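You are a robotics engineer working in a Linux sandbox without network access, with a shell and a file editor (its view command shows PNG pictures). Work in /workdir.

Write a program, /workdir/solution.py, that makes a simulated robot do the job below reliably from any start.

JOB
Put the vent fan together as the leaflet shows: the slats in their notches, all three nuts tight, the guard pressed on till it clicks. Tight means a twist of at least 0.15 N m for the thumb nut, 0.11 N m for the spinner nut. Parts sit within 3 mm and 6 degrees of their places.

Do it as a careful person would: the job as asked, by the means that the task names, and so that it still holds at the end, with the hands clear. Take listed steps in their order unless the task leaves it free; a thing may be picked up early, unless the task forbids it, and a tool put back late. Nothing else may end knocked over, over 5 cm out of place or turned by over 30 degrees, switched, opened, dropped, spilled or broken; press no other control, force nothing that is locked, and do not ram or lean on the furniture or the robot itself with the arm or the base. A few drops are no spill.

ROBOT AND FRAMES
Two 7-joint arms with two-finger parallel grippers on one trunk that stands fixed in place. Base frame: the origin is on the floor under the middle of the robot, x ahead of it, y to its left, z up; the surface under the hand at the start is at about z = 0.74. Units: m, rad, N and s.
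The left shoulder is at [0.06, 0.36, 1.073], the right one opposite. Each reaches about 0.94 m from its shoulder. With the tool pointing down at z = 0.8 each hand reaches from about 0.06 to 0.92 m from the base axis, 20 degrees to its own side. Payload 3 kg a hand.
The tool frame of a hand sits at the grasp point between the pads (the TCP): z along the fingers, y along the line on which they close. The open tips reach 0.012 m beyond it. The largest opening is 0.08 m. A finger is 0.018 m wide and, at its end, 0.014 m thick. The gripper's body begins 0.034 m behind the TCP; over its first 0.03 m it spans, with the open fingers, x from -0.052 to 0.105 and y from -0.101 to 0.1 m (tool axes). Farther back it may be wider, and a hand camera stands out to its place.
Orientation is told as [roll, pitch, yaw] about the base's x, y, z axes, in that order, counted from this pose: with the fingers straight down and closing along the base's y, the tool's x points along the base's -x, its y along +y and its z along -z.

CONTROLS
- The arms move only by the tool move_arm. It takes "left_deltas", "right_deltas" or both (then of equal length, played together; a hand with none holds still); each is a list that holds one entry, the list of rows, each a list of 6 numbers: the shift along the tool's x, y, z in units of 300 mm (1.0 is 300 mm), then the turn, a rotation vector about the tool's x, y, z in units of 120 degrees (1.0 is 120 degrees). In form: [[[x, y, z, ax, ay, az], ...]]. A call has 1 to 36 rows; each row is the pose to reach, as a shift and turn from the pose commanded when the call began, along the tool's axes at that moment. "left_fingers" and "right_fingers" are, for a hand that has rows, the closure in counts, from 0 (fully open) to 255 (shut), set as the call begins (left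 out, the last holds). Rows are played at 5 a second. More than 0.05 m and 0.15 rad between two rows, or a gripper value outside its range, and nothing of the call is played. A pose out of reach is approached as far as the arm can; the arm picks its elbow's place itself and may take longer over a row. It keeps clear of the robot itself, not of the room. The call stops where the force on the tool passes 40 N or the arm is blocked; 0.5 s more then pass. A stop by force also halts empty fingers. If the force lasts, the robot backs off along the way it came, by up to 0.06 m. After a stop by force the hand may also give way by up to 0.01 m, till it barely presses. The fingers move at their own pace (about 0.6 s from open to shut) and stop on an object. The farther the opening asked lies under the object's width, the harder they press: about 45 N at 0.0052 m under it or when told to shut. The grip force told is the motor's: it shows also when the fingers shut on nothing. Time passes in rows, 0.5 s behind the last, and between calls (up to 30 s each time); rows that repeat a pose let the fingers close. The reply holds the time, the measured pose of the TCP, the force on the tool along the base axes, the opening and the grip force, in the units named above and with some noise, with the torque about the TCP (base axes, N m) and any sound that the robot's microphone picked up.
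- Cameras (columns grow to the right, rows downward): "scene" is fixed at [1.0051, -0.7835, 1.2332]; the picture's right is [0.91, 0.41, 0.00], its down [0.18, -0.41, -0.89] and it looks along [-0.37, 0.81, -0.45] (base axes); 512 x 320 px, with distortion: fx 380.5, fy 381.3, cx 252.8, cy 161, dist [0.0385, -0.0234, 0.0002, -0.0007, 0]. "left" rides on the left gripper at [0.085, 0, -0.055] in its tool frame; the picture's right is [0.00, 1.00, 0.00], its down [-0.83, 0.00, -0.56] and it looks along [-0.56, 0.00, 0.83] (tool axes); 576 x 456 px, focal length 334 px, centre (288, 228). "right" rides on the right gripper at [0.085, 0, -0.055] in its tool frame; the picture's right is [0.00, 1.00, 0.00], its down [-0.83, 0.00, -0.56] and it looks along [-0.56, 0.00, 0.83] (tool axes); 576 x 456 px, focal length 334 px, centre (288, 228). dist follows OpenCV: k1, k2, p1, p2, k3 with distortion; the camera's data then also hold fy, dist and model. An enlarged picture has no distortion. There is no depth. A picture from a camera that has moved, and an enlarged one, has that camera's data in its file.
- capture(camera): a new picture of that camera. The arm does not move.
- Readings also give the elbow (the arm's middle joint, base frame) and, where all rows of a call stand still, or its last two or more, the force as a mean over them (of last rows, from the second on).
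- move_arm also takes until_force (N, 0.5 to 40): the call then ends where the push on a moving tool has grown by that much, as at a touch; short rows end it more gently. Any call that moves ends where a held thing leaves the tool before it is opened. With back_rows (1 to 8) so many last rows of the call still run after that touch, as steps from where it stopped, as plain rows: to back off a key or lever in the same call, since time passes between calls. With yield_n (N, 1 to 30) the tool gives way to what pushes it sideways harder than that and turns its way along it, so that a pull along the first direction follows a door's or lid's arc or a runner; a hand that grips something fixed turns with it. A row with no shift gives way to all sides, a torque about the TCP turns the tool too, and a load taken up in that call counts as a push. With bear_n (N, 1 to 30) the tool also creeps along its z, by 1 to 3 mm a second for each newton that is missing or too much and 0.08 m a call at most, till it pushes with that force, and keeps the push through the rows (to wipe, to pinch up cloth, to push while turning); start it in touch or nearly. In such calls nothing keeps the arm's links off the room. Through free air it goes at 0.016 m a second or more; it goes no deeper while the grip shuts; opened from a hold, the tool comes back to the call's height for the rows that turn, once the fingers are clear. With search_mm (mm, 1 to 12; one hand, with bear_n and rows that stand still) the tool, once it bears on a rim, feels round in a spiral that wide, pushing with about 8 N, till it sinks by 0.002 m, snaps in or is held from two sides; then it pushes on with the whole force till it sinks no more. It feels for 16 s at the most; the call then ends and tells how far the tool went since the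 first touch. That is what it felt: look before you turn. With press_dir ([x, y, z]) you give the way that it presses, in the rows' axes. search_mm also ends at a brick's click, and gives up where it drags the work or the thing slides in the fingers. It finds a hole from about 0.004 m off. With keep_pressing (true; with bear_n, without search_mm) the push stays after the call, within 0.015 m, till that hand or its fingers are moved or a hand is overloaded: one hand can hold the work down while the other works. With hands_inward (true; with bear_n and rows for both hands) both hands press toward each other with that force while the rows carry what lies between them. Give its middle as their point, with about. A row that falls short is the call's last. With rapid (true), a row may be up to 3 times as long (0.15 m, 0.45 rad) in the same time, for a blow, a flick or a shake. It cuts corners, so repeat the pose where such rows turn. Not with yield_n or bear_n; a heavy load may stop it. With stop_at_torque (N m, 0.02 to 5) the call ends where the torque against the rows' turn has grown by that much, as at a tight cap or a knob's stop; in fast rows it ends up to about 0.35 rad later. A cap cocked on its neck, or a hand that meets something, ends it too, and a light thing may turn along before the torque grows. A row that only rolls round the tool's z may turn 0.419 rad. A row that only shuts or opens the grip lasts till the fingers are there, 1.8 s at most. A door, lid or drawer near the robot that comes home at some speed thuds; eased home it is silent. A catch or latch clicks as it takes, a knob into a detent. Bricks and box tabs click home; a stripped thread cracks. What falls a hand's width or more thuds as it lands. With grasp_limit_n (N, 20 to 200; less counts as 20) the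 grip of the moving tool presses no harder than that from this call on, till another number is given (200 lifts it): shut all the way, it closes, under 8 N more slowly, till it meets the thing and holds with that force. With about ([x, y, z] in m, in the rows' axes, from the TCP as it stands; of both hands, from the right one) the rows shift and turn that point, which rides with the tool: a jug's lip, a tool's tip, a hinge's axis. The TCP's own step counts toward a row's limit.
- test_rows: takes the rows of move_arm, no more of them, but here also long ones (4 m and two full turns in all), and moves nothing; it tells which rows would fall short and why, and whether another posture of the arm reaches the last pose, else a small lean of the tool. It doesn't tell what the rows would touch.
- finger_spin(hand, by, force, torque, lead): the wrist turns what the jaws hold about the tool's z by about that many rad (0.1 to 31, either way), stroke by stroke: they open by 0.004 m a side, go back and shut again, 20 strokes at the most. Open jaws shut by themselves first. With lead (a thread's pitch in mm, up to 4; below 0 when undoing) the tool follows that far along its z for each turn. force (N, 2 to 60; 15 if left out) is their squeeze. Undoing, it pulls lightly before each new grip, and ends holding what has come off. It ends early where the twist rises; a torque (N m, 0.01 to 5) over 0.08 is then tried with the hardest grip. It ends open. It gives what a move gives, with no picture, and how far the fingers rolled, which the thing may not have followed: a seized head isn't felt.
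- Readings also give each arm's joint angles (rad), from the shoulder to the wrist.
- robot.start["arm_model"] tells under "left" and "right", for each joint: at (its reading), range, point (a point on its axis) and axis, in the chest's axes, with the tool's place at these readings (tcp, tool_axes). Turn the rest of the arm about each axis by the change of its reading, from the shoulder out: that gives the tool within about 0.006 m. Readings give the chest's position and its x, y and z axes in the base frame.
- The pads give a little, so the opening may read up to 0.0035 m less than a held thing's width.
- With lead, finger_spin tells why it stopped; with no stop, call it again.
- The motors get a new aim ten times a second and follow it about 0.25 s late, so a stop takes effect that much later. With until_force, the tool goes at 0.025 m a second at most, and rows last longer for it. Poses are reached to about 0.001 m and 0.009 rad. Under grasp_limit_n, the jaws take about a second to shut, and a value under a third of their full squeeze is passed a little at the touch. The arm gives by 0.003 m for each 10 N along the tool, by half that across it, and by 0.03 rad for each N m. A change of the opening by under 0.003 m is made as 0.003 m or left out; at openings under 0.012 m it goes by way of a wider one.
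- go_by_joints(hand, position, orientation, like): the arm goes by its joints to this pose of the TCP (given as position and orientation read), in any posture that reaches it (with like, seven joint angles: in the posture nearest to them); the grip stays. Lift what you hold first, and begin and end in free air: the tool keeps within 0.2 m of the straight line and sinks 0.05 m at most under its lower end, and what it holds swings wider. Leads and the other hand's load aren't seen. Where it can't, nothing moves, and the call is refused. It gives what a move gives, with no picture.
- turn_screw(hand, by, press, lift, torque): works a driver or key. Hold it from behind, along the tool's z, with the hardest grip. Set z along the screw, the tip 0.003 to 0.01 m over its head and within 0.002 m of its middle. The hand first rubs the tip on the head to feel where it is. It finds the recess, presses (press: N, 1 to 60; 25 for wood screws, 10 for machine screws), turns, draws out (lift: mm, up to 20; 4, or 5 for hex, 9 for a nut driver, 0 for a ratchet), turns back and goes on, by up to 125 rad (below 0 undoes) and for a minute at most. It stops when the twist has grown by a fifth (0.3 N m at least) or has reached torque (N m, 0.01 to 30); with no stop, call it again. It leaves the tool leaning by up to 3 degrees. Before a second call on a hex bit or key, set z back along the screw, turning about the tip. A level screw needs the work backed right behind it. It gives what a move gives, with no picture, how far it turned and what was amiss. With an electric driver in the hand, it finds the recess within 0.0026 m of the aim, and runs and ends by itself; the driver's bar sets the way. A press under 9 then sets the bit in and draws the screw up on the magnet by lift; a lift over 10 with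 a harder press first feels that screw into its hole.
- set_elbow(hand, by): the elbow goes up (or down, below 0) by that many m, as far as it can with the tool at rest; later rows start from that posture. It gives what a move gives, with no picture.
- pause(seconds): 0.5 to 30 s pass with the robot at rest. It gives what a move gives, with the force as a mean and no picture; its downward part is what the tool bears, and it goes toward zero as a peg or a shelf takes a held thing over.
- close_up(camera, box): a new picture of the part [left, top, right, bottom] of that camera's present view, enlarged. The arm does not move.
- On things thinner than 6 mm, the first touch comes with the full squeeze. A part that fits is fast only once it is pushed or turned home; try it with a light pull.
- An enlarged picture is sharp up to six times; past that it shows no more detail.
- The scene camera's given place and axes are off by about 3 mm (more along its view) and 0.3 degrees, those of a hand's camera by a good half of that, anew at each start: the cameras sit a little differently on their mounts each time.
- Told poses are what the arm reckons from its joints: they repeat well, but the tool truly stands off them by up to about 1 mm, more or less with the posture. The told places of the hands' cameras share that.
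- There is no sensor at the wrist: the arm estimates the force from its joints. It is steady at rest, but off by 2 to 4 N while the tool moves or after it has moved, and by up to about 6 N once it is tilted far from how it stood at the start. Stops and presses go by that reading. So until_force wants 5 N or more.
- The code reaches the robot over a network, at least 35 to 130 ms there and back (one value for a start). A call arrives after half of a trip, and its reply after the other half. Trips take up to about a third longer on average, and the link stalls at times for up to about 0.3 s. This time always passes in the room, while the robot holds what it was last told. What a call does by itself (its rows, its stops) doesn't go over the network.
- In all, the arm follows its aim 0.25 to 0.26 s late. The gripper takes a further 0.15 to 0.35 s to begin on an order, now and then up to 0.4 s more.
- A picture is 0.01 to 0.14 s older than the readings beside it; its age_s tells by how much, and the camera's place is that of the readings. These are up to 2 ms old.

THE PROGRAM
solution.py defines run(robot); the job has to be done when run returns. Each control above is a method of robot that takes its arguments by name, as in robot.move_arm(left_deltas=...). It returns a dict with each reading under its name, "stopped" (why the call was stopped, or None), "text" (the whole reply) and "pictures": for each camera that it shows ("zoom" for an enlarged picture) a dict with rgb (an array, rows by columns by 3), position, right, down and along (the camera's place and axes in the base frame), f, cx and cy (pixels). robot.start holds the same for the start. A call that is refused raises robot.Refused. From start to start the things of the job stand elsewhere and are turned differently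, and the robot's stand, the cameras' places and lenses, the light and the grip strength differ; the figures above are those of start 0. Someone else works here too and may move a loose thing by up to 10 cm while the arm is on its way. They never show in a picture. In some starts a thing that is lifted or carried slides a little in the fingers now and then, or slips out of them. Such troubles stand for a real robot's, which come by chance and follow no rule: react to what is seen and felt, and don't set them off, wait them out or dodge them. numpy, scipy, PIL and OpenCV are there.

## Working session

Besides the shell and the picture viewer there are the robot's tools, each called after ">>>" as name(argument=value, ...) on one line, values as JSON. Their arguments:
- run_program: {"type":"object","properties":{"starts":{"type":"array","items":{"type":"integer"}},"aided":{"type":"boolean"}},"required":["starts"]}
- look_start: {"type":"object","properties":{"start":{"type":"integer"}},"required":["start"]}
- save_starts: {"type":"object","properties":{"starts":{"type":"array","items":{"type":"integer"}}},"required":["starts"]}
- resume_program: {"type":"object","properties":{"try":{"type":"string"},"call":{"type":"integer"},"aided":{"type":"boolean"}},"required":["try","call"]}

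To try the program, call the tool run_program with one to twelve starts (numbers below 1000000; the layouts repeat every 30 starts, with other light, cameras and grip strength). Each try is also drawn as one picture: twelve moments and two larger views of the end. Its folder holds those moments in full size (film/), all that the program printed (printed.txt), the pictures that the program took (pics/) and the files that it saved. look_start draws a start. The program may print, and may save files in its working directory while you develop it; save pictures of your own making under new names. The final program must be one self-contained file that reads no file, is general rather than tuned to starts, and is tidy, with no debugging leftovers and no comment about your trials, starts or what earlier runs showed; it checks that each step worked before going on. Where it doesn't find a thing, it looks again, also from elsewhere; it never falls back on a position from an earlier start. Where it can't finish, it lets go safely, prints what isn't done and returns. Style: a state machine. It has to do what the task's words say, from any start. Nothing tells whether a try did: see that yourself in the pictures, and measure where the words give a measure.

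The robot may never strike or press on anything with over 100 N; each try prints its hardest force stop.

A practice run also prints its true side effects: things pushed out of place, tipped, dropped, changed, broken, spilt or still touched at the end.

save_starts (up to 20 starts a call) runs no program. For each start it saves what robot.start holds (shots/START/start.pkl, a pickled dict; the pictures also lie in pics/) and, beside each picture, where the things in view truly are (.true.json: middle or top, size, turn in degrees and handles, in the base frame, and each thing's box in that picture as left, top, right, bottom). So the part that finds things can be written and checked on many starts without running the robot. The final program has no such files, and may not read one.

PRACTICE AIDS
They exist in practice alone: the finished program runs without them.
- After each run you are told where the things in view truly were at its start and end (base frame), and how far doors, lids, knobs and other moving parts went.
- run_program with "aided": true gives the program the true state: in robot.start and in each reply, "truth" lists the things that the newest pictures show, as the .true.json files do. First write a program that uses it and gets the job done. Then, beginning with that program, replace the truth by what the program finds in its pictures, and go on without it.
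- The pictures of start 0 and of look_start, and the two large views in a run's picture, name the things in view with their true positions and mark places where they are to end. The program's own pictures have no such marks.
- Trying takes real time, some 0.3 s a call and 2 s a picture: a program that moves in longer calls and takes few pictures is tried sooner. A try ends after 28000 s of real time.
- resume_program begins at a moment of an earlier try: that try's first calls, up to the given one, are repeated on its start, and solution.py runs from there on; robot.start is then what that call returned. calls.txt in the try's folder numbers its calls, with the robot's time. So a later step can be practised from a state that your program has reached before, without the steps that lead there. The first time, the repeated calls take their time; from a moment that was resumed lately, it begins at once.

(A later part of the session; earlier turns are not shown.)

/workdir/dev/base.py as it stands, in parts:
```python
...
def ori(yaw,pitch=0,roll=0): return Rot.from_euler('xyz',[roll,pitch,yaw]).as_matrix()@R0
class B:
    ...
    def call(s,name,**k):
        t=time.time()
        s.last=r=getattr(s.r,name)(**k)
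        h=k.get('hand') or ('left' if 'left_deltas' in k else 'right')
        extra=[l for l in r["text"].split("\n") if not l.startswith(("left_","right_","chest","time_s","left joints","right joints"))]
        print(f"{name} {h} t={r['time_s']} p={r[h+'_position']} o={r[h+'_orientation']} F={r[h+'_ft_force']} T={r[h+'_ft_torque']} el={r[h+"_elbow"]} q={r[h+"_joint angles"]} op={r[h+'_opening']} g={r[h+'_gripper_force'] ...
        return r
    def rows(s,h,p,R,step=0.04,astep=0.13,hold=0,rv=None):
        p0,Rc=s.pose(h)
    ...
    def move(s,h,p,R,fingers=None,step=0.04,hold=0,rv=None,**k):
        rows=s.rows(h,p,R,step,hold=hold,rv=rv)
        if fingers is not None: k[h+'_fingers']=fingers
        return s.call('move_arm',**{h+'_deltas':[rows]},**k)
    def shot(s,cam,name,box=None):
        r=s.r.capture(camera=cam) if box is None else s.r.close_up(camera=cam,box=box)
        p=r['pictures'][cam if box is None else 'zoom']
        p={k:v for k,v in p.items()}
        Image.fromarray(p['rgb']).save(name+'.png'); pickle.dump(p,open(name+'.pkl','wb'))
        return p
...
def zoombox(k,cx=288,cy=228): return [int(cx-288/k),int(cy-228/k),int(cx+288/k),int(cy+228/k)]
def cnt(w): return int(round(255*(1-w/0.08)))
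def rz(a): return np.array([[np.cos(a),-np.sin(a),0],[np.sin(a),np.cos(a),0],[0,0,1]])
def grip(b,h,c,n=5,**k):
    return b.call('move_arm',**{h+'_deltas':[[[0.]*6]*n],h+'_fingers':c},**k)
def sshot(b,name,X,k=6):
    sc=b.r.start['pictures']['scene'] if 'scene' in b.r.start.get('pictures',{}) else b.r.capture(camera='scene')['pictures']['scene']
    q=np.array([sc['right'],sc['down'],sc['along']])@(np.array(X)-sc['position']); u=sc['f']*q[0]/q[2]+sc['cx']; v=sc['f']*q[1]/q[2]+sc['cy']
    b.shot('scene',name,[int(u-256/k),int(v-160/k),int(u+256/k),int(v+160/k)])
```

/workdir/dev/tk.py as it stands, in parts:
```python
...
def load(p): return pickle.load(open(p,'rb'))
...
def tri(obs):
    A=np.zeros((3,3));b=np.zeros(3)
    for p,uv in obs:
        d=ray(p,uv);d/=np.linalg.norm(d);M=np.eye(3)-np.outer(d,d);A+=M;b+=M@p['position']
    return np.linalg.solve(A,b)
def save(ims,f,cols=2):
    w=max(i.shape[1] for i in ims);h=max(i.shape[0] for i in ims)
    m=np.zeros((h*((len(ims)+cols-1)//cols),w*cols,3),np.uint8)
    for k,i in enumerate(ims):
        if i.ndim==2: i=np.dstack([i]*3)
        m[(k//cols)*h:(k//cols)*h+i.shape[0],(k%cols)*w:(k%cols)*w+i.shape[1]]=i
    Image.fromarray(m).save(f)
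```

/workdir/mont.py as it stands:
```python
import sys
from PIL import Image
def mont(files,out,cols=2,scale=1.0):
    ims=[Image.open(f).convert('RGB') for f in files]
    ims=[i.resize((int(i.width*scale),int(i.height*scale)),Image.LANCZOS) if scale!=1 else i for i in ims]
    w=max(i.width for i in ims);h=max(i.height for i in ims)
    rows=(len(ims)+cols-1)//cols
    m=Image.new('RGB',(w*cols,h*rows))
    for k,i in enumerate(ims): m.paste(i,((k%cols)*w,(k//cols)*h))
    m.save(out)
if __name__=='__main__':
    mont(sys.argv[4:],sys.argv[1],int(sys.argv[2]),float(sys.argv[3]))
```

>>> resume_program(try="005_start0", call=60, aided=true)

```text
start 0: the program ran to its end; ended at 101 s after 11 calls; force stops 0; side effects: pressed on drying rack with the arm or base; picture: runs/006_start0/film.png
truly, at the start (base frame, m): louvre frame middle [0.644, -0.014, 0.755], turned 90.0 degrees; louvre slat middle [0.711, 0.174, 0.749], turned -178.0 degrees; louvre slat middle [0.71, 0.229, 0.749], turned -178.0 degrees; louvre slat middle [0.708, 0.284, 0.749], turned -178.0 degrees; louvre slat middle [0.707, 0.339, 0.749], turned -178.0 degrees; motor housing middle [0.592, -0.295, 0.78], turned 90.0 degrees; fan wheel middle [0.559, 0.321, 0.755], turned 92.0 degrees; thumb nut middle [0.725, -0.37, 0.752], turned 90.0 degrees; thumb nut middle [0.725, -0.3, 0.752], turned 90.0 degrees; spinner nut middle [0.725, -0.225, 0.753], turned 90.0 degrees; finger guard middle [0.563, 0.193, 0.765], turned 92.0 degrees; fan leaflet middle [0.372, -0.037, 0.873], turned 89.0 degrees; fan housing tray middle [0.64, -0.295, 0.747], turned 90.0 degrees; slat tray middle [0.641, 0.255, 0.747], turned 92.0 degrees
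truly, at the end (base frame, m): louvre frame middle [0.643, -0.014, 0.755], turned 90.0 degrees; louvre slat middle [0.685, -0.014, 0.751], turned 90.0 degrees; louvre slat middle [0.657, -0.014, 0.751], turned 90.0 degrees; louvre slat middle [0.629, -0.014, 0.751], turned 90.0 degrees; louvre slat middle [0.601, -0.014, 0.751], turned 90.0 degrees; motor housing middle [0.592, -0.295, 0.78], turned 90.0 degrees; fan wheel middle [0.559, 0.321, 0.755], turned 92.0 degrees; thumb nut middle [0.725, -0.37, 0.752], turned 90.0 degrees; thumb nut middle [0.725, -0.3, 0.752], turned 90.0 degrees; spinner nut middle [0.725, -0.225, 0.753], turned 90.0 degrees; finger guard middle [0.563, 0.193, 0.765], turned 92.0 degrees; slat tray middle [0.641, 0.255, 0.747], turned 92.0 degrees; fan leaflet middle [0.372, -0.037, 0.873], turned 89.0 degrees
 tool's z of: [4.363, -1.745]
the left upper arm leant on something, up to 208 N
chest position: [-0.0001, -0.0001, 1.0731]
chest axes: [[1.0, 0.0003, -0.0002], [-0.0003, 1.0, 0.0003], [0.0002, -0.0003, 1.0]]
hardest press of base, trunk or arm so far: 204 N
stops so far: 1
stopped in row 13 (left hand): the arm was blocked (upper arm on something outside); the commanded pose is now the measured one
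move_arm right t=89.3 p=[0.5501, -0.3995, 1.0501] o=[0.0, 0.0, 0.0] F=[0.0, 0.9, 0.3] T=[-0.14, -0.09, -0.04] el=[0.0959, -0.3729, 1.3971] q=[0.138, -0.145, -0.211, 2.29, -0.037, 0.993, -0.052] op=0.0799 g=0.1 stop=None ['hardest press of base, trunk or arm so far: 204 N', 'stops so far: 1'] pics=[]
move_arm right t=93.2 p=[0.5496, -0.4015, 1.0498] o=[0.002, 0.0, 1.568] F=[2.3, 3.2, 1.5] T=[-0.21, 0.24, 0.0] el=[0.0961, -0.3771, 1.397] q=[0.227, -0.15, -0.304, 2.29, -0.052, 0.997, -1.613] op=0.0799 g=0.1 stop=None ['hardest press of base, trunk or arm so far: 204 N', 'stops so far: 1'] pics=[]
[ 0.52862145 -0.37731293  1.21715316] [[ 7.56114037e-02 -9.59365502e-01 -2.71846924e-01]
 [-2.57078773e-01 -2.82166324e-01  9.24279541e-01]
 [-9.63427953e-01  1.74251681e-16 -2.67967498e-01]]
move_arm right t=96.2 p=[0.5288, -0.3774, 1.2175] o=[-0.021, -1.298, 1.881] F=[-1.4, -2.1, -1.0] T=[-0.06, 0.04, -0.4] el=[0.17, -0.3938, 1.3789] q=[0.099, 0.117, -0.576, 1.822, 1.019, 2.15, -2.229] op=0.0799 g=0.1 stop=None ['hardest press of base, trunk or arm so far: 204 N', 'stops so far: 1'] pics=[]
[ 0.55440041 -0.37519307  1.2180776 ] [[-1.50403568e-02 -9.98274373e-01  5.67632234e-02]
 [-2.55686065e-01  5.87220220e-02  9.64974798e-01]
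 [-9.66642863e-01 -6.68854168e-17 -2.56128047e-01]]
move_arm right t=98.0 p=[0.5538, -0.3754, 1.218] o=[0.017, -1.314, 1.492] F=[-1.1, -1.7, 2.1] T=[-0.34, 0.06, -0.04] el=[0.1169, -0.397, 1.3921] q=[0.119, -0.056, -0.562, 2.037, 1.147, 1.787, -2.075] op=0.0799 g=0.0 stop=None ['hardest press of base, trunk or arm so far: 204 N', 'stops so far: 1'] pics=[]
[ 0.34559959 -0.37519307  1.2180776 ] [[ 1.50403568e-02 -9.98274373e-01 -5.67632234e-02]
 [-2.55686065e-01 -5.87220220e-02  9.64974798e-01]
 [-9.66642863e-01  1.12094294e-16 -2.56128047e-01]]
move_arm right t=100.4 p=[0.3453, -0.3753, 1.2175] o=[-0.001, -1.313, 1.632] F=[0.6, -1.2, 1.3] T=[-0.1, 0.09, -0.14] el=[-0.075, -0.408, 1.3661] q=[0.014, -0.646, -0.595, 2.499, 0.806, 1.852, -2.03] op=0.0799 g=0.0 stop=None ['hardest press of base, trunk or arm so far: 204 N', 'stops so far: 1'] pics=[]
```

```bash
cd /workdir/runs/006_start0; head -10 printed.txt; python3 - <<'EOF'
from PIL import Image
ims=[Image.open(f'{n}{i}.png').rotate(180) for n in('rack','rackz') for i in range(3)]
m=Image.new('RGB',(576*3,456*2))
for k,i in enumerate(ims): m.paste(i,((k%3)*576,(k//3)*456))
m.save('/tmp/a.png')
EOF
```

```text
time_s: 86.3
left_position: [0.6174, 0.2869, 0.9428]
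left_orientation: [-0.009, 0.0, -0.053]
left_ft_force: [0.1, 0.9, -0.3]
left_ft_torque: [-0.15, 0.07, -0.08]
left_opening: 0.0794
left_gripper_force: 0.0
left_joint angles: [-1.159, 1.073, 1.517, 2.065, -1.14, 1.292, 0.78]
left_elbow: [0.2469, 0.5843, 1.22]
right_position: [0.5293, -0.0989, 0.9998]
```

View /tmp/a.png

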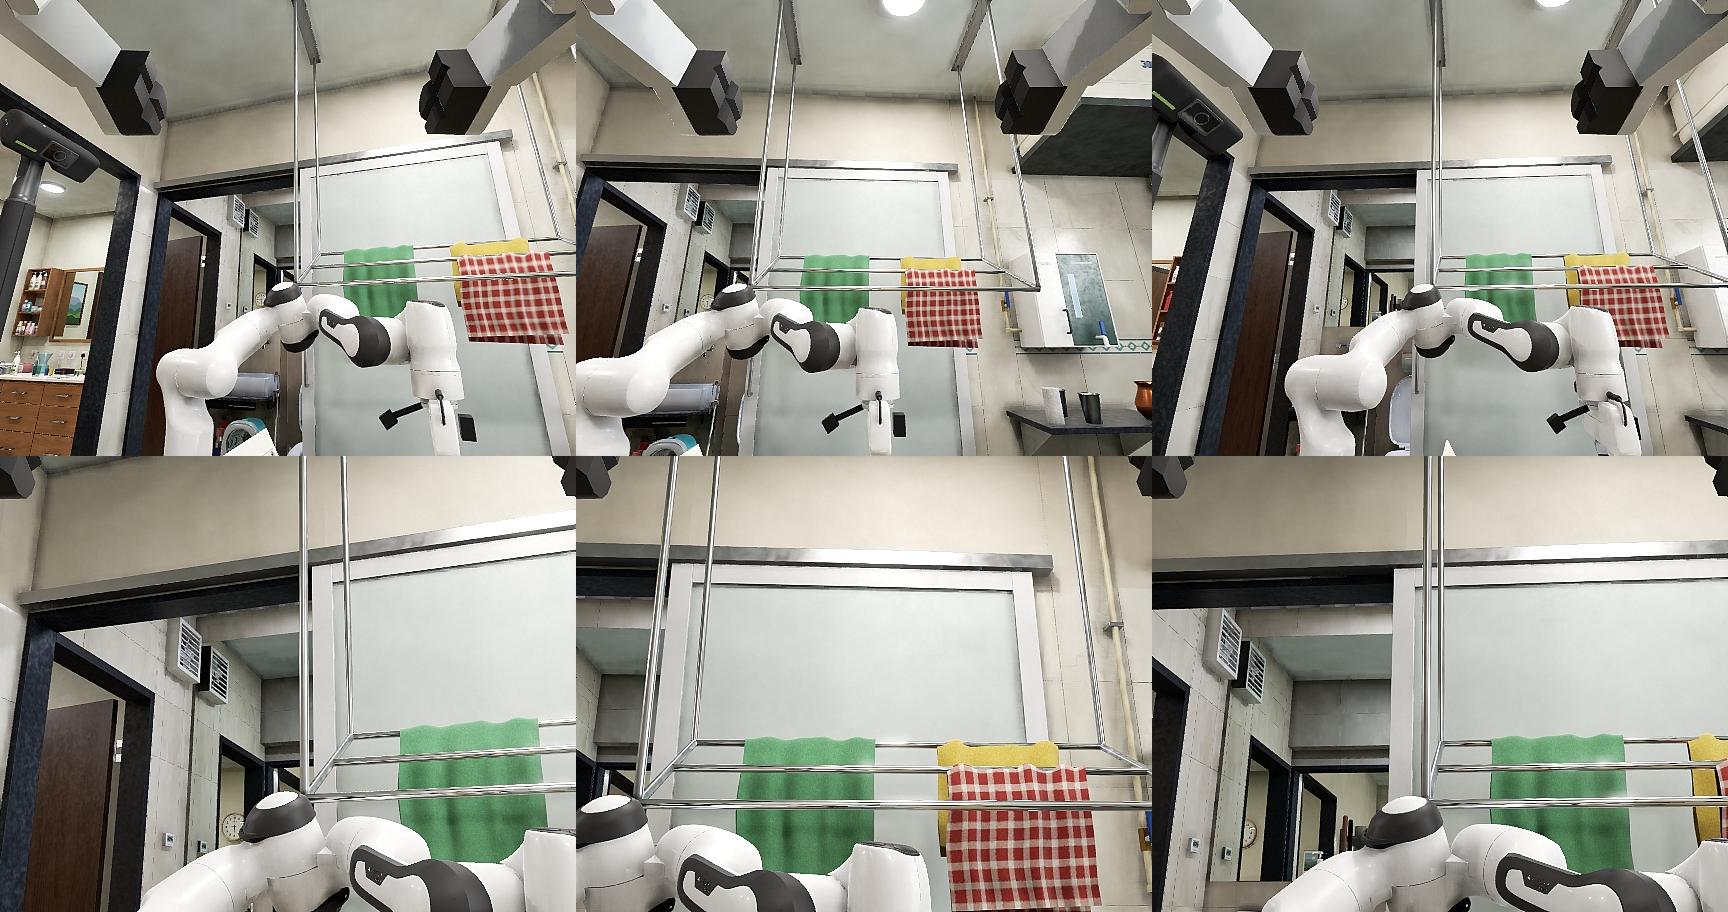

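```bash
cd /workdir/dev; python3 - <<'EOF'
from tk import *
D='../runs/006_start0/'
z=[load(D+f'rackz{i}.pkl') for i in range(3)]
print('near corner',tri([(z[0],(271,117)),(z[1],(512,110)),(z[2],(300,110))]))
print('far corner',tri([(z[0],(576-352,456-(735-456))),(z[1],(576-(696-576),456-(741-456))),(z[2],(576-(1440-1152),456-(741-456)))]))
print('green towel',tri([(z[0],(576-401,456-(729-456))),(z[1],(576-(745-576),456-(738-456))),(z[2],(576-(1492-1152),456-(738-456)))]))
EOF
grep -h "left_elbow" -A0 ../runs/006_start0/printed.txt | head -2
python3 - <<'EOF'
import pickle
for s in range(15):
    d=pickle.load(open(f'/workdir/shots/{s}/start.pkl','rb'))
    print(s,d['left_position'],d['left_elbow'],d['left_joint angles'],d['right_elbow'], d['pictures']['left']['f'],d['pictures']['right']['f'],[k for k in d['pictures']['left'] if k not in('rgb','position','right','down','along','f','cx','cy','age_s')])
EOF
```

```text
near corner [0.26872809 0.59650109 1.32377353]
far corner [0.26039879 1.04466391 1.53673664]
green towel [0.37921535 0.98928489 1.52885882]
left_elbow: [0.2469, 0.5843, 1.22]
0 [0.5516, 0.4275, 1.0387] [0.1051, 0.366, 1.396] [-0.141, -0.115, 0.005, 2.292, 0.002, 0.965, -0.136] [0.1461, -0.314, 1.3841] 333.6 333.6 []
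1 [0.5083, 0.2914, 1.0646] [0.0529, 0.353, 1.399] [0.054, -0.274, 0.094, 2.386, 0.03, 1.03, 0.129] [0.1449, -0.3159, 1.385] 333.6 333.6 []
2 [0.4934, 0.3023, 1.0086] [0.0621, 0.3539, 1.4] [0.054, -0.25, 0.077, 2.519, 0.024, 0.873, 0.113] [0.176, -0.3121, 1.3749] 333.6 333.6 []
3 [0.5234, 0.3337, 1.0367] [0.075, 0.3549, 1.3991] [0.0, -0.208, 0.054, 2.398, 0.014, 0.953, 0.045] [0.223, -0.3009, 1.3499] 333.6 333.6 []
4 [0.5152, 0.3033, 1.0781] [0.054, 0.3541, 1.3989] [0.044, -0.272, 0.075, 2.347, 0.023, 1.065, 0.106] [0.1281, -0.34, 1.392] 333.6 333.6 []
5 [0.5057, 0.4398, 0.9952] [0.085, 0.3631, 1.3991] [-0.199, -0.18, 0.023, 2.485, 0.005, 0.836, -0.182] [0.206, -0.3029, 1.3599] 333.6 333.6 []
6 [0.566, 0.2586, 0.9945] [0.1411, 0.3442, 1.389] [0.124, 0.002, 0.075, 2.278, 0.0, 0.864, 0.199] [0.105, -0.341, 1.396] 333.6 333.6 []
7 [0.4177, 0.3005, 1.0795] [-0.047, 0.3629, 1.3819] [0.082, -0.588, 0.075, 2.615, 0.047, 1.114, 0.124] [0.1399, -0.325, 1.388] 333.6 333.6 []
8 [0.4961, 0.2899, 1.0554] [0.0439, 0.3529, 1.399] [0.061, -0.302, 0.094, 2.44, 0.033, 1.002, 0.133] [0.2059, -0.324, 1.3629] 333.6 333.6 []
9 [0.545, 0.2953, 1.0019] [0.115, 0.3511, 1.3949] [0.082, -0.086, 0.051, 2.361, 0.005, 0.864, 0.131] [0.2119, -0.3211, 1.359] 333.6 333.6 []
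10 [0.5119, 0.4611, 1.0129] [0.0849, 0.364, 1.399] [-0.243, -0.178, 0.021, 2.431, 0.003, 0.888, -0.223] [0.0498, -0.36, 1.3988] 333.6 333.6 []
11 [0.4766, 0.2638, 1.0636] [0.0249, 0.352, 1.398] [0.086, -0.356, 0.134, 2.466, 0.054, 1.03, 0.183] [0.1459, -0.323, 1.3859] 333.6 333.6 []
12 [0.4806, 0.2706, 1.0773] [0.0239, 0.3532, 1.3969] [0.079, -0.363, 0.122, 2.435, 0.051, 1.066, 0.169] [0.0603, -0.3579, 1.3999] 333.6 333.6 []
13 [0.3332, 0.6784, 0.9791] [0.0631, 0.3599, 1.4] [-0.883, -0.25, 0.023, 2.606, 0.007, 0.785, -0.867] [0.1709, -0.323, 1.3781] 333.6 333.6 []
14 [0.4587, 0.4408, 0.9972] [0.0389, 0.353, 1.3991] [-0.227, -0.323, 0.028, 2.623, 0.012, 0.843, -0.208] [0.0591, -0.351, 1.3989] 333.6 333.6 []
```

```bash
cd /workdir/dev; python3 - <<'EOF'
s=open('base.py').read()
i=s.index('        extra=[');j=s.index('        return r\n')
s=s[:i]+'''        extra=[l for l in r["text"].split("\\n") if not l.startswith(("left_","right_","chest","time_s","left joints","right joints","stops so far"))]
        print(f"{name} {h} t={r['time_s']} p={r[h+'_position']} o={r[h+'_orientation']} F={r[h+'_ft_force']} T={r[h+'_ft_torque']} el={r[h+'_elbow']} op={r[h+'_opening']} g={r[h+'_gripper_force']} {extra or ''}")
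'''+s[j:]
s+='''
def tr(b,*names):
    for t in b.r.capture(camera='scene')['truth']:
        if any(n in t['name'] for n in names): print('   TRUTH',t['name'],t['centre'],t['yaw'],t['tilt'],t['foot_top_z'],{k:v for k,v in t.items() if k not in('name','centre','yaw','tilt','foot_top_z','size')})
'''
open('base.py','w').write(s)
EOF
cat > e3.py <<'EOF'
def run(robot):
    b=B(robot)
    b.move('right',[0.45,-0.48,1.0],ori(0))
    h='left'
    F=np.array([0.644,-0.014,0.756])
    for i,u in enumerate((0.032,0.004,-0.024,-0.052)):
        yaw=np.radians(1.6)
        c=np.array([0.7102,0.229,0])+rz(yaw)@[0,0.055*(i-1)-0.009,0]
        depth=0.005
        zt=0.7535-depth+0.012
        b.move(h,[c[0],c[1],0.80],ori(yaw),fingers=cnt(0.02))
        b.move(h,[c[0],c[1],0.78],ori(yaw),hold=1)
        b.move(h,[c[0],c[1],zt],ori(yaw),step=0.01,hold=1)
        grip(b,h,255)
        b.move(h,[c[0],c[1],0.81],ori(yaw),step=0.02)
        b.move(h,[F[0]+u,F[1],0.81],ori(-np.pi/2))
        b.move(h,[F[0]+u,F[1],0.778],ori(-np.pi/2),step=0.01,hold=1)
        b.move(h,[F[0]+u,F[1],zt],ori(-np.pi/2),step=0.002,hold=1,until_force=6)
        grip(b,h,cnt(0.013))
        b.move(h,[F[0]+u,F[1],0.82],ori(-np.pi/2),step=0.02)
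    b.shot(h,'s_done')
    b.move(h,[0.6,0.3,0.95],ori(0),fingers=0)
    b.move(h,[0.48,0.42,1.0],ori(0),fingers=0)
    h='right'
    H=np.array([0.592,-0.295,0.744])
    b.move(h,[H[0],H[1],0.9],ori(0),fingers=cnt(0.050))
    b.move(h,[H[0],H[1],0.84],ori(0),hold=1)
    b.move(h,[H[0],H[1],0.780],ori(0),step=0.005,hold=1,until_force=6)
    grip(b,h,255)
    b.move(h,[H[0],H[1],0.84],ori(0),step=0.02)
    b.move(h,[F[0],F[1],0.84],ori(0))
    b.move(h,[F[0],F[1],0.818],ori(0),step=0.01,hold=1)
    b.move(h,[F[0],F[1],0.79],ori(0),step=0.002,hold=1,until_force=8)
    grip(b,h,cnt(0.050))
    b.move(h,[F[0],F[1],0.9],ori(0),step=0.02)
    tr(b,'frame','slat','housing')
    # first thumb nut
    N=np.array([0.725,-0.3,0.761])
    y=np.radians(45)
    b.move(h,[N[0],N[1],0.9],ori(y),fingers=cnt(0.036))
    b.move(h,[N[0],N[1],0.79],ori(y),hold=1)
    b.move(h,[N[0],N[1],0.761-0.007+0.012],ori(y),step=0.01,hold=1)
    grip(b,h,255)
    b.move(h,[N[0],N[1],0.85],ori(y))
    b.shot(h,'n_held');b.shot(h,'n_heldz',zoombox(4,288,340))
    S=F+[0.066,-0.066,0]
    y=np.radians(135)
    b.move(h,[S[0],S[1],0.85],ori(y))
    b.move(h,[S[0],S[1],0.80],ori(y),hold=1)
    b.move(h,[S[0],S[1],0.797],ori(y),hold=1)
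    b.shot(h,'n_over')
    b.move(h,[S[0],S[1],0.78],ori(y),step=0.002,until_force=6)
    b.shot(h,'n_on')
    sshot(b,'n_on_sc',S+[0,0,0.03],5)
    tr(b,'frame','nut','housing')
EOF
cat base.py e3.py > ../solution.py
```

```text
(no output)
```

>>> run_program(starts=[0], aided=true)

```text
start 0: the program ran to its end; ended at 123 s after 70 calls; force stops 0; side effects: vf nut1 is still touched; picture: runs/007_start0/film.png
truly, at the start (base frame, m): louvre frame middle [0.644, -0.014, 0.755], turned 90.0 degrees; louvre slat middle [0.711, 0.174, 0.749], turned -178.0 degrees; louvre slat middle [0.71, 0.229, 0.749], turned -178.0 degrees; louvre slat middle [0.708, 0.284, 0.749], turned -178.0 degrees; louvre slat middle [0.707, 0.339, 0.749], turned -178.0 degrees; motor housing middle [0.592, -0.295, 0.78], turned 90.0 degrees; fan wheel middle [0.559, 0.321, 0.755], turned 92.0 degrees; thumb nut middle [0.725, -0.37, 0.752], turned 90.0 degrees; thumb nut middle [0.725, -0.3, 0.752], turned 90.0 degrees; spinner nut middle [0.725, -0.225, 0.753], turned 90.0 degrees; finger guard middle [0.563, 0.193, 0.765], turned 92.0 degrees; fan leaflet middle [0.372, -0.037, 0.873], turned 89.0 degrees; fan housing tray middle [0.64, -0.295, 0.747], turned 90.0 degrees; slat tray middle [0.641, 0.255, 0.747], turned 92.0 degrees
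truly, at the end (base frame, m): louvre frame middle [0.645, -0.014, 0.755], turned 90.0 degrees; louvre slat middle [0.687, 0.167, 0.749], turned -177.0 degrees; louvre slat middle [0.658, -0.014, 0.751], turned 90.0 degrees; louvre slat middle [0.63, -0.014, 0.751], turned 90.0 degrees; louvre slat middle [0.602, -0.014, 0.751], turned 90.0 degrees; motor housing middle [0.644, -0.013, 0.792], turned 90.0 degrees; thumb nut middle [0.725, -0.37, 0.752], turned 90.0 degrees; thumb nut middle [0.71, -0.08, 0.774], turned 180.0 degrees; spinner nut middle [0.725, -0.225, 0.753], turned 90.0 degrees; fan housing tray middle [0.64, -0.295, 0.747], turned 90.0 degrees; fan leaflet middle [0.372, -0.037, 0.873], turned 89.0 degrees; slat tray middle [0.641, 0.255, 0.747], turned 92.0 degrees
slat [0.687, 0.167, 0.749] -177.0 0 [0.744, 0.753] {}
   TRUTH louvre slat [0.657, -0.014, 0.751] 90.0 0 [0.746, 0.755] {}
   TRUTH louvre slat [0.63, -0.014, 0.751] 90.0 0 [0.746, 0.755] {}
   TRUTH louvre slat [0.602, -0.014, 0.751] 90.0 0 [0.746, 0.755] {}
   TRUTH motor housing [0.644, -0.013, 0.792] 90.0 0 [0.756, 0.828] {}
   TRUTH slat tray [0.641, 0.255, 0.747] 92.0 0 [0.74, 0.754] {}
   TRUTH fan housing tray [0.64, -0.295, 0.747] 90.0 0 [0.74, 0.754] {}
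move_arm right t=108.7 p=[0.7247, -0.3011, 0.8999] o=[0.004, 0.005, 0.787] F=[1.3, 3.0, -0.6] T=[-0.42, 0.17, -0.07] el=[0.2969, -0.344, 1.2979] op=0.0356 g=0.0 
move_arm right t=110.1 p=[0.725, -0.2996, 0.789] o=[-0.002, -0.004, 0.786] F=[0.1, 2.4, 0.5] T=[-0.24, 0.14, 0.03] el=[0.336, -0.341, 1.246] op=0.0356 g=0.0 
move_arm right t=111.4 p=[0.7257, -0.2997, 0.7672] o=[-0.002, -0.004, 0.786] F=[0.1, 0.9, 2.0] T=[-0.17, 0.02, 0.05] el=[0.3442, -0.3398, 1.233] op=0.0356 g=0.1 
move_arm right t=113.4 p=[0.725, -0.3, 0.7673] o=[-0.003, -0.004, 0.786] F=[1.6, 1.6, 2.5] T=[-0.15, 0.23, 0.05] el=[0.3441, -0.3411, 1.2341] op=0.0213 g=44.4 
move_arm right t=114.6 p=[0.7252, -0.3001, 0.8485] o=[0.0, 0.003, 0.784] F=[1.1, 3.0, -1.9] T=[-0.47, 0.1, -0.03] el=[0.315, -0.3432, 1.277] op=0.0213 g=45.4 
move_arm right t=118.4 p=[0.7112, -0.0798, 0.851] o=[0.002, 0.002, 2.345] F=[-0.4, 2.7, -0.1] T=[-0.54, -0.08, -0.05] el=[0.335, -0.2992, 1.2389] op=0.0213 g=45.4 
move_arm right t=119.6 p=[0.7092, -0.0796, 0.7996] o=[0.002, 0.002, 2.363] F=[0.2, 1.1, 0.4] T=[-0.07, -0.05, 0.14] el=[0.346, -0.2912, 1.2152] op=0.0213 g=45.1 
move_arm right t=120.5 p=[0.7104, -0.0801, 0.7975] o=[-0.002, -0.007, 2.363] F=[2.0, 0.8, -0.1] T=[-0.14, 0.33, -0.03] el=[0.3469, -0.2931, 1.213] op=0.0213 g=45.3 
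move_arm right t=122.5 p=[0.7108, -0.0804, 0.7895] o=[-0.002, -0.003, 2.355] F=[1.1, 1.2, 2.6] T=[-0.1, 0.11, 0.13] el=[0.3489, -0.2909, 1.2077] op=0.0213 g=44.7 ["stopped in row 6 (right hand): the force on the tool changed by as much as was asked; the commanded pose now lies on the row's line, as far along as the tool got"]
   TRUTH louvre frame [0.645, -0.014, 0.755] 90.0 0 [0.74, 0.77] {}
   TRUTH motor housing [0.644, -0.013, 0.792] 90.0 0 [0.756, 0.828] {}
   TRUTH thumb nut [0.725, -0.37, 0.752] 90.0 0 [0.744, 0.761] {}
   TRUTH thumb nut [0.71, -0.08, 0.774] 180.0 0 [0.766, 0.783] {}
   TRUTH spinner nut [0.725, -0.225, 0.753] 90.0 0 [0.744, 0.762] {}
   TRUTH fan housing tray [0.64, -0.295, 0.747] 90.0 0 [0.74, 0.754] {}
```

```bash
cd /workdir/runs/007_start0; cut -c1-190 printed.txt | grep -v TRUTH | awk '{print $2,$3,$4,$5,$6,$7,$8,$9,$16,$17,$18,$19,$20,$21}' | sed -n '1,12p;38,56p'; tail -3 calls.txt; python3 ../../mont.py /tmp/a.png 3 1 n_held.png n_heldz.png n_over.png n_on.png n_on_sc.png s_done.png
cd /workdir/dev; cat > e5.py <<'EOF'
def run(robot):
    b=B(robot)
    h='right'
    b.call('finger_spin',hand=h,by=1.0,force=15,torque=0.2,lead=1.0)
    tr(b,'frame','thumb')
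    b.call('finger_spin',hand=h,by=1.0,force=15,torque=0.2,lead=1.0)
    tr(b,'frame','thumb')
    b.call('finger_spin',hand=h,by=6.28,force=15,torque=0.2,lead=1.0)
    tr(b,'frame','thumb')
    b.call('finger_spin',hand=h,by=12.56,force=15,torque=0.2,lead=1.0)
    tr(b,'frame','thumb')
    b.call('finger_spin',hand=h,by=31,force=15,torque=0.2,lead=1.0)
    tr(b,'frame','thumb')
EOF
cat base.py e5.py > ../solution.py
```

```text
right t=2.6 p=[0.4491, -0.4803, 0.9991] o=[0.003, 0.0, 0.0] el=[0.027, -0.3888, 1.397] op=0.0799 g=0.1 
left t=5.2 p=[0.7125, 0.1647, 0.8013] o=[0.003, -0.002, 0.032] el=[0.332, 0.2961, 1.243] op=0.0205 g=0.0 
left t=6.1 p=[0.7111, 0.1651, 0.7795] o=[-0.002, 0.005, 0.021] el=[0.3391, 0.296, 1.2311] op=0.0205 g=0.1 
left t=7.3 p=[0.7137, 0.1644, 0.7656] o=[-0.003, -0.005, 0.03] el=[0.343, 0.2942, 1.2219] op=0.0203 g=0.0 
left t=9.3 p=[0.7132, 0.164, 0.7658] o=[-0.005, -0.007, 0.03] el=[0.343, 0.2942, 1.2219] op=0.0 g=32.2 
left t=10.5 p=[0.7111, 0.1659, 0.8046] o=[0.007, 0.007, 0.03] el=[0.33, 0.297, 1.245] op=0.0 g=32.8 
left t=13.6 p=[0.6763, -0.0139, 0.8105] o=[0.002, -0.002, -1.574] el=[0.342, 0.2611, 1.2051] op=0.0 g=32.5 
left t=15.2 p=[0.6753, -0.0142, 0.7777] o=[0.002, -0.002, -1.573] el=[0.3481, 0.2561, 1.1871] op=0.0 g=32.1 
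left t=17.8 p=[0.6762, -0.014, 0.7606] o=[0.002, -0.002, -1.573] el=[0.351, 0.253, 1.176] op=0.0 g=32.5 
left t=19.6 p=[0.6762, -0.014, 0.7606] o=[0.002, -0.002, -1.564] el=[0.351, 0.253, 1.176] op=0.013 g=0.0 
left t=20.9 p=[0.6759, -0.014, 0.8208] o=[-0.002, 0.005, -1.572] el=[0.339, 0.2599, 1.211] op=0.013 g=0.0 
left t=24.1 p=[0.712, 0.2201, 0.7993] o=[-0.005, 0.002, 0.028] el=[0.33, 0.3212, 1.2522] op=0.02 g=0.0 
left t=72.5 p=[0.5917, -0.0145, 0.7784] o=[-0.004, -0.005, -1.573] el=[0.321, 0.2601, 1.2421] op=0.0067 g=44.7 
left t=74.7 p=[0.5924, -0.014, 0.7684] o=[0.003, 0.0, -1.573] el=[0.3229, 0.2571, 1.2358] op=0.0067 g=45.4 ["stopped
left t=76.5 p=[0.5924, -0.014, 0.7684] o=[0.003, 0.0, -1.573] el=[0.3229, 0.2571, 1.2358] op=0.0127 g=0.0 
left t=77.7 p=[0.5925, -0.0143, 0.8199] o=[-0.002, 0.0, -1.571] el=[0.3068, 0.266, 1.265] op=0.0127 g=0.0 
left t=81.1 p=[0.5991, 0.2997, 0.9507] o=[0.0, -0.003, 0.005] el=[0.186, 0.352, 1.374] op=0.0799 g=0.1 
left t=82.6 p=[0.4808, 0.4209, 0.9999] o=[0.002, 0.002, 0.0] el=[0.055, 0.359, 1.4001] op=0.0799 g=0.0 
right t=85.4 p=[0.5915, -0.2961, 0.9011] o=[0.0, -0.002, 0.0] el=[0.2068, -0.333, 1.363] op=0.05 g=0.1 
right t=87.3 p=[0.5918, -0.2939, 0.8391] o=[0.0, 0.0, 0.0] el=[0.245, -0.324, 1.3399] op=0.05 g=0.0 
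right t=90.6 p=[0.5932, -0.2952, 0.7821] o=[0.0, 0.0, 0.0] el=[0.2801, -0.3179, 1.31] op=0.05 g=0.0 ["stopped
right t=92.6 p=[0.5932, -0.2951, 0.7821] o=[0.0, 0.0, -0.002] el=[0.2801, -0.3179, 1.31] op=0.0416 g=45.3 
right t=93.8 p=[0.592, -0.2953, 0.8398] o=[0.0, 0.0, -0.002] el=[0.2441, -0.3249, 1.3401] op=0.0416 g=45.5 
right t=96.7 p=[0.6429, -0.0135, 0.8401] o=[0.0, 0.0, 0.0] el=[0.2851, -0.2218, 1.266] op=0.0416 g=45.2 
right t=98.8 p=[0.6437, -0.0146, 0.8184] o=[0.0, 0.0, 0.0] el=[0.2919, -0.2189, 1.2551] op=0.0416 g=44.8 
right t=102.7 p=[0.6446, -0.0133, 0.794] o=[0.0, -0.002, -0.002] el=[0.299, -0.214, 1.2412] op=0.0416 g=44.9 ["stopped
right t=104.7 p=[0.6446, -0.0132, 0.794] o=[0.0, 0.0, 0.0] el=[0.299, -0.214, 1.2412] op=0.0497 g=0.0 
right t=106.4 p=[0.6443, -0.0135, 0.9006] o=[0.002, -0.002, 0.0] el=[0.2679, -0.2329, 1.2909] op=0.0497 g=0.0 
right t=108.7 p=[0.7247, -0.3011, 0.8999] o=[0.004, 0.005, 0.787] el=[0.2969, -0.344, 1.2979] op=0.0356 g=0.0 
right t=110.1 p=[0.725, -0.2996, 0.789] o=[-0.002, -0.004, 0.786] el=[0.336, -0.341, 1.246] op=0.0356 g=0.0 
right t=111.4 p=[0.7257, -0.2997, 0.7672] o=[-0.002, -0.004, 0.786] el=[0.3442, -0.3398, 1.233] op=0.0356 g=0.1 
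68 122.6 s capture
69 122.9 s close_up
70 123.0 s capture
```

View /tmp/a.png

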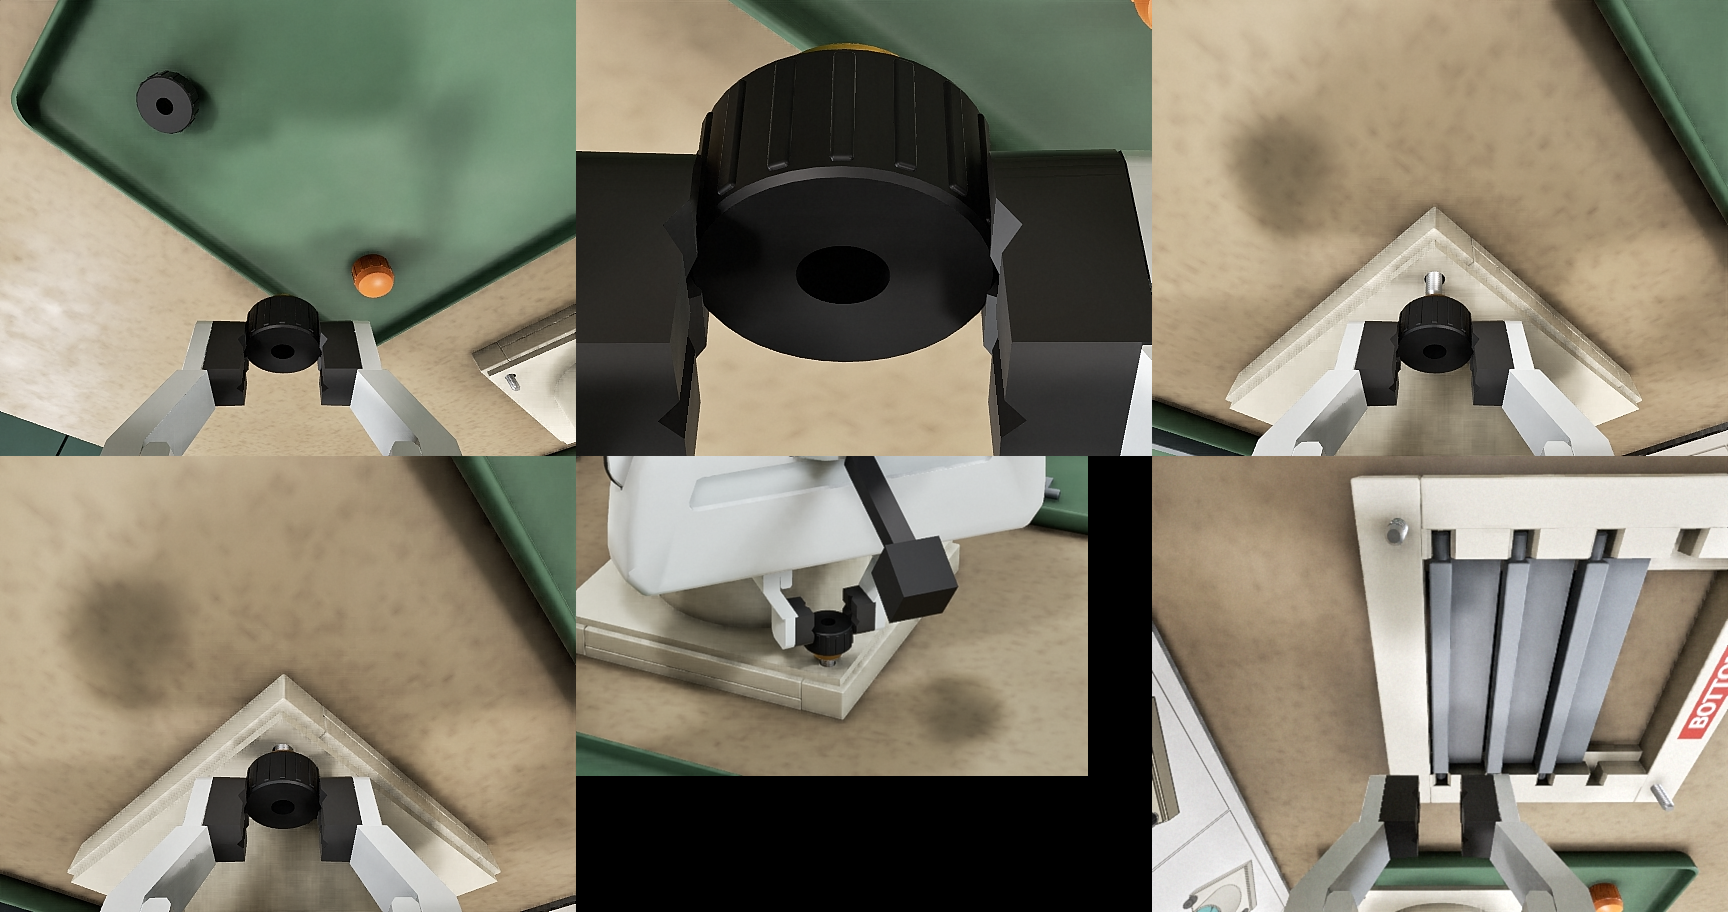

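>>> resume_program(try="007_start0", call=70, aided=true)

```text
start 0: the program ran to its end; ended at 225 s after 10 calls; force stops 0; side effects: none; picture: runs/008_start0/film.png
truly, at the start (base frame, m): louvre frame middle [0.644, -0.014, 0.755], turned 90.0 degrees; louvre slat middle [0.711, 0.174, 0.749], turned -178.0 degrees; louvre slat middle [0.71, 0.229, 0.749], turned -178.0 degrees; louvre slat middle [0.708, 0.284, 0.749], turned -178.0 degrees; louvre slat middle [0.707, 0.339, 0.749], turned -178.0 degrees; motor housing middle [0.592, -0.295, 0.78], turned 90.0 degrees; fan wheel middle [0.559, 0.321, 0.755], turned 92.0 degrees; thumb nut middle [0.725, -0.37, 0.752], turned 90.0 degrees; thumb nut middle [0.725, -0.3, 0.752], turned 90.0 degrees; spinner nut middle [0.725, -0.225, 0.753], turned 90.0 degrees; finger guard middle [0.563, 0.193, 0.765], turned 92.0 degrees; fan leaflet middle [0.372, -0.037, 0.873], turned 89.0 degrees; fan housing tray middle [0.64, -0.295, 0.747], turned 90.0 degrees; slat tray middle [0.641, 0.255, 0.747], turned 92.0 degrees
truly, at the end (base frame, m): louvre frame middle [0.61, -0.088, 0.755], turned 135.0 degrees; louvre slat middle [0.687, 0.167, 0.749], turned -177.0 degrees; louvre slat middle [0.62, -0.079, 0.751], turned 135.0 degrees; louvre slat middle [0.601, -0.099, 0.751], turned 135.0 degrees; louvre slat middle [0.581, -0.118, 0.751], turned 136.0 degrees; motor housing middle [0.609, -0.088, 0.792], turned 135.0 degrees; fan wheel middle [0.559, 0.321, 0.755], turned 92.0 degrees; thumb nut middle [0.598, -0.4, 0.752], turned 119.0 degrees; thumb nut middle [0.703, -0.087, 0.773], turned -137.0 degrees; spinner nut middle [0.531, -0.271, 0.753], turned 119.0 degrees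; finger guard middle [0.563, 0.193, 0.765], turned 92.0 degrees; slat tray middle [0.641, 0.256, 0.747], turned 92.0 degrees; fan leaflet middle [0.339, -0.033, 0.873], turned 81.0 degrees; fan housing tray middle [0.483, -0.38, 0.747], turned 119.0 degrees
finger_spin right t=129.1 p=[0.7102, -0.0804, 0.7893] o=[0.0, -0.004, 1.356] F=[2.1, 2.1, 0.8] T=[-0.18, 0.33, -0.01] el=[0.3398, -0.2691, 1.2139] op=0.0346 g=0.1 ['fingers rolled: 0.995', 'strokes: 1']
   TRUTH louvre frame [0.645, -0.014, 0.755] 90.0 0 [0.74, 0.77] {}
   TRUTH thumb nut [0.725, -0.37, 0.752] 90.0 0 [0.744, 0.761] {}
   TRUTH thumb nut [0.71, -0.08, 0.774] 123.0 0 [0.766, 0.783] {}
finger_spin right t=136.2 p=[0.7101, -0.08, 0.7894] o=[0.002, -0.002, 0.354] F=[1.8, 1.7, -0.6] T=[-0.25, 0.19, -0.04] el=[0.3309, -0.2463, 1.216] op=0.0348 g=0.0 ['fingers rolled: 0.995', 'strokes: 1']
   TRUTH louvre frame [0.695, 0.015, 0.755] 54.0 0 [0.74, 0.77] {}
   TRUTH thumb nut [0.725, -0.37, 0.752] 90.0 0 [0.744, 0.761] {}
   TRUTH thumb nut [0.71, -0.077, 0.774] 65.0 0 [0.766, 0.783] {}
finger_spin right t=160.9 p=[0.7112, -0.0806, 0.7901] o=[-0.009, -0.002, 1.107] F=[0.5, 1.1, 0.3] T=[-0.09, 0.14, -0.06] el=[0.3401, -0.269, 1.2139] op=0.0348 g=0.2 ['fingers rolled: 2.409', 'strokes: 4', 'stopped: the twist at the wrist rose to the torque asked for']
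   TRUTH louvre frame [0.786, -0.144, 0.755] -84.0 0 [0.74, 0.77] {}
   TRUTH thumb nut [0.68, -0.399, 0.752] 98.0 0 [0.744, 0.761] {}
   TRUTH thumb nut [0.714, -0.085, 0.774] -71.0 0 [0.766, 0.783] {}
finger_spin right t=173.9 p=[0.7108, -0.0816, 0.7907] o=[-0.026, 0.005, 0.742] F=[0.5, 2.4, 0.8] T=[-0.28, 0.16, -0.07] el=[0.335, -0.257, 1.216] op=0.0348 g=0.0 ['fingers rolled: 0.157', 'strokes: 2', 'stopped: the twist at the wrist rose to the torque asked for']
   TRUTH louvre frame [0.765, -0.163, 0.755] -100.0 0 [0.74, 0.77] {}
   TRUTH thumb nut [0.659, -0.398, 0.752] 104.0 0 [0.744, 0.761] {}
   TRUTH thumb nut [0.711, -0.087, 0.774] -92.0 0 [0.766, 0.783] {}
finger_spin right t=225.0 p=[0.7079, -0.0826, 0.7903] o=[-0.017, -0.014, -1.327] F=[1.6, 1.8, -0.2] T=[-0.24, 0.19, 0.05] el=[0.3129, -0.2071, 1.2119] op=0.0348 g=0.0 ['fingers rolled: 7.086', 'strokes: 8', 'stopped: the twist at the wrist rose to the torque asked for']
   TRUTH louvre frame [0.61, -0.088, 0.755] 135.0 0 [0.74, 0.77] {}
   TRUTH thumb nut [0.598, -0.4, 0.752] 119.0 0 [0.744, 0.761] {}
   TRUTH thumb nut [0.703, -0.087, 0.773] -137.0 0 [0.765, 0.782] {}
```

```bash
cd /workdir/dev; cat > e5.py <<'EOF'
def stroke_rows(b,h,p,yaw,pre,n):
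    rows=b.rows(h,p,ori(yaw),astep=10)
    last=np.array(rows[-1])
    shift=last.copy(); shift[5]=0
    out=[[0.]*6]*pre
    out=out+[[float(x) for x in last*(i/n)] for i in range(1,n+1)]
    return out
def run(robot):
    b=B(robot)
    h='right'
    S=np.array([0.7104,-0.0801])
    z=0.7895
    y0,y1=np.radians(135+32),np.radians(135-32)
    t0=time.time()
    for i in range(45):
        b.call('move_arm',right_deltas=[stroke_rows(b,h,[*S,z],y0,4,4)],right_fingers=cnt(0.031))
        z-=0.00014
        b.call('move_arm',right_deltas=[stroke_rows(b,h,[*S,z],y1,7,4)],right_fingers=255,grasp_limit_n=20)
        if i%5==4 or i>27:
            T=b.r.capture(camera='scene')['truth']
            print('  TRUTH',i,[(t['name'],t['centre'],t['yaw'],t['foot_top_z']) for t in T if t['name'] in('louvre frame','thumb nut') and t['centre'][1]>-0.2],time.time()-t0)
            if abs([t for t in T if t['name']=='louvre frame'][0]['yaw']-90)>4: break
EOF
cat base.py e5.py > ../solution.py
```

```text
(no output)
```

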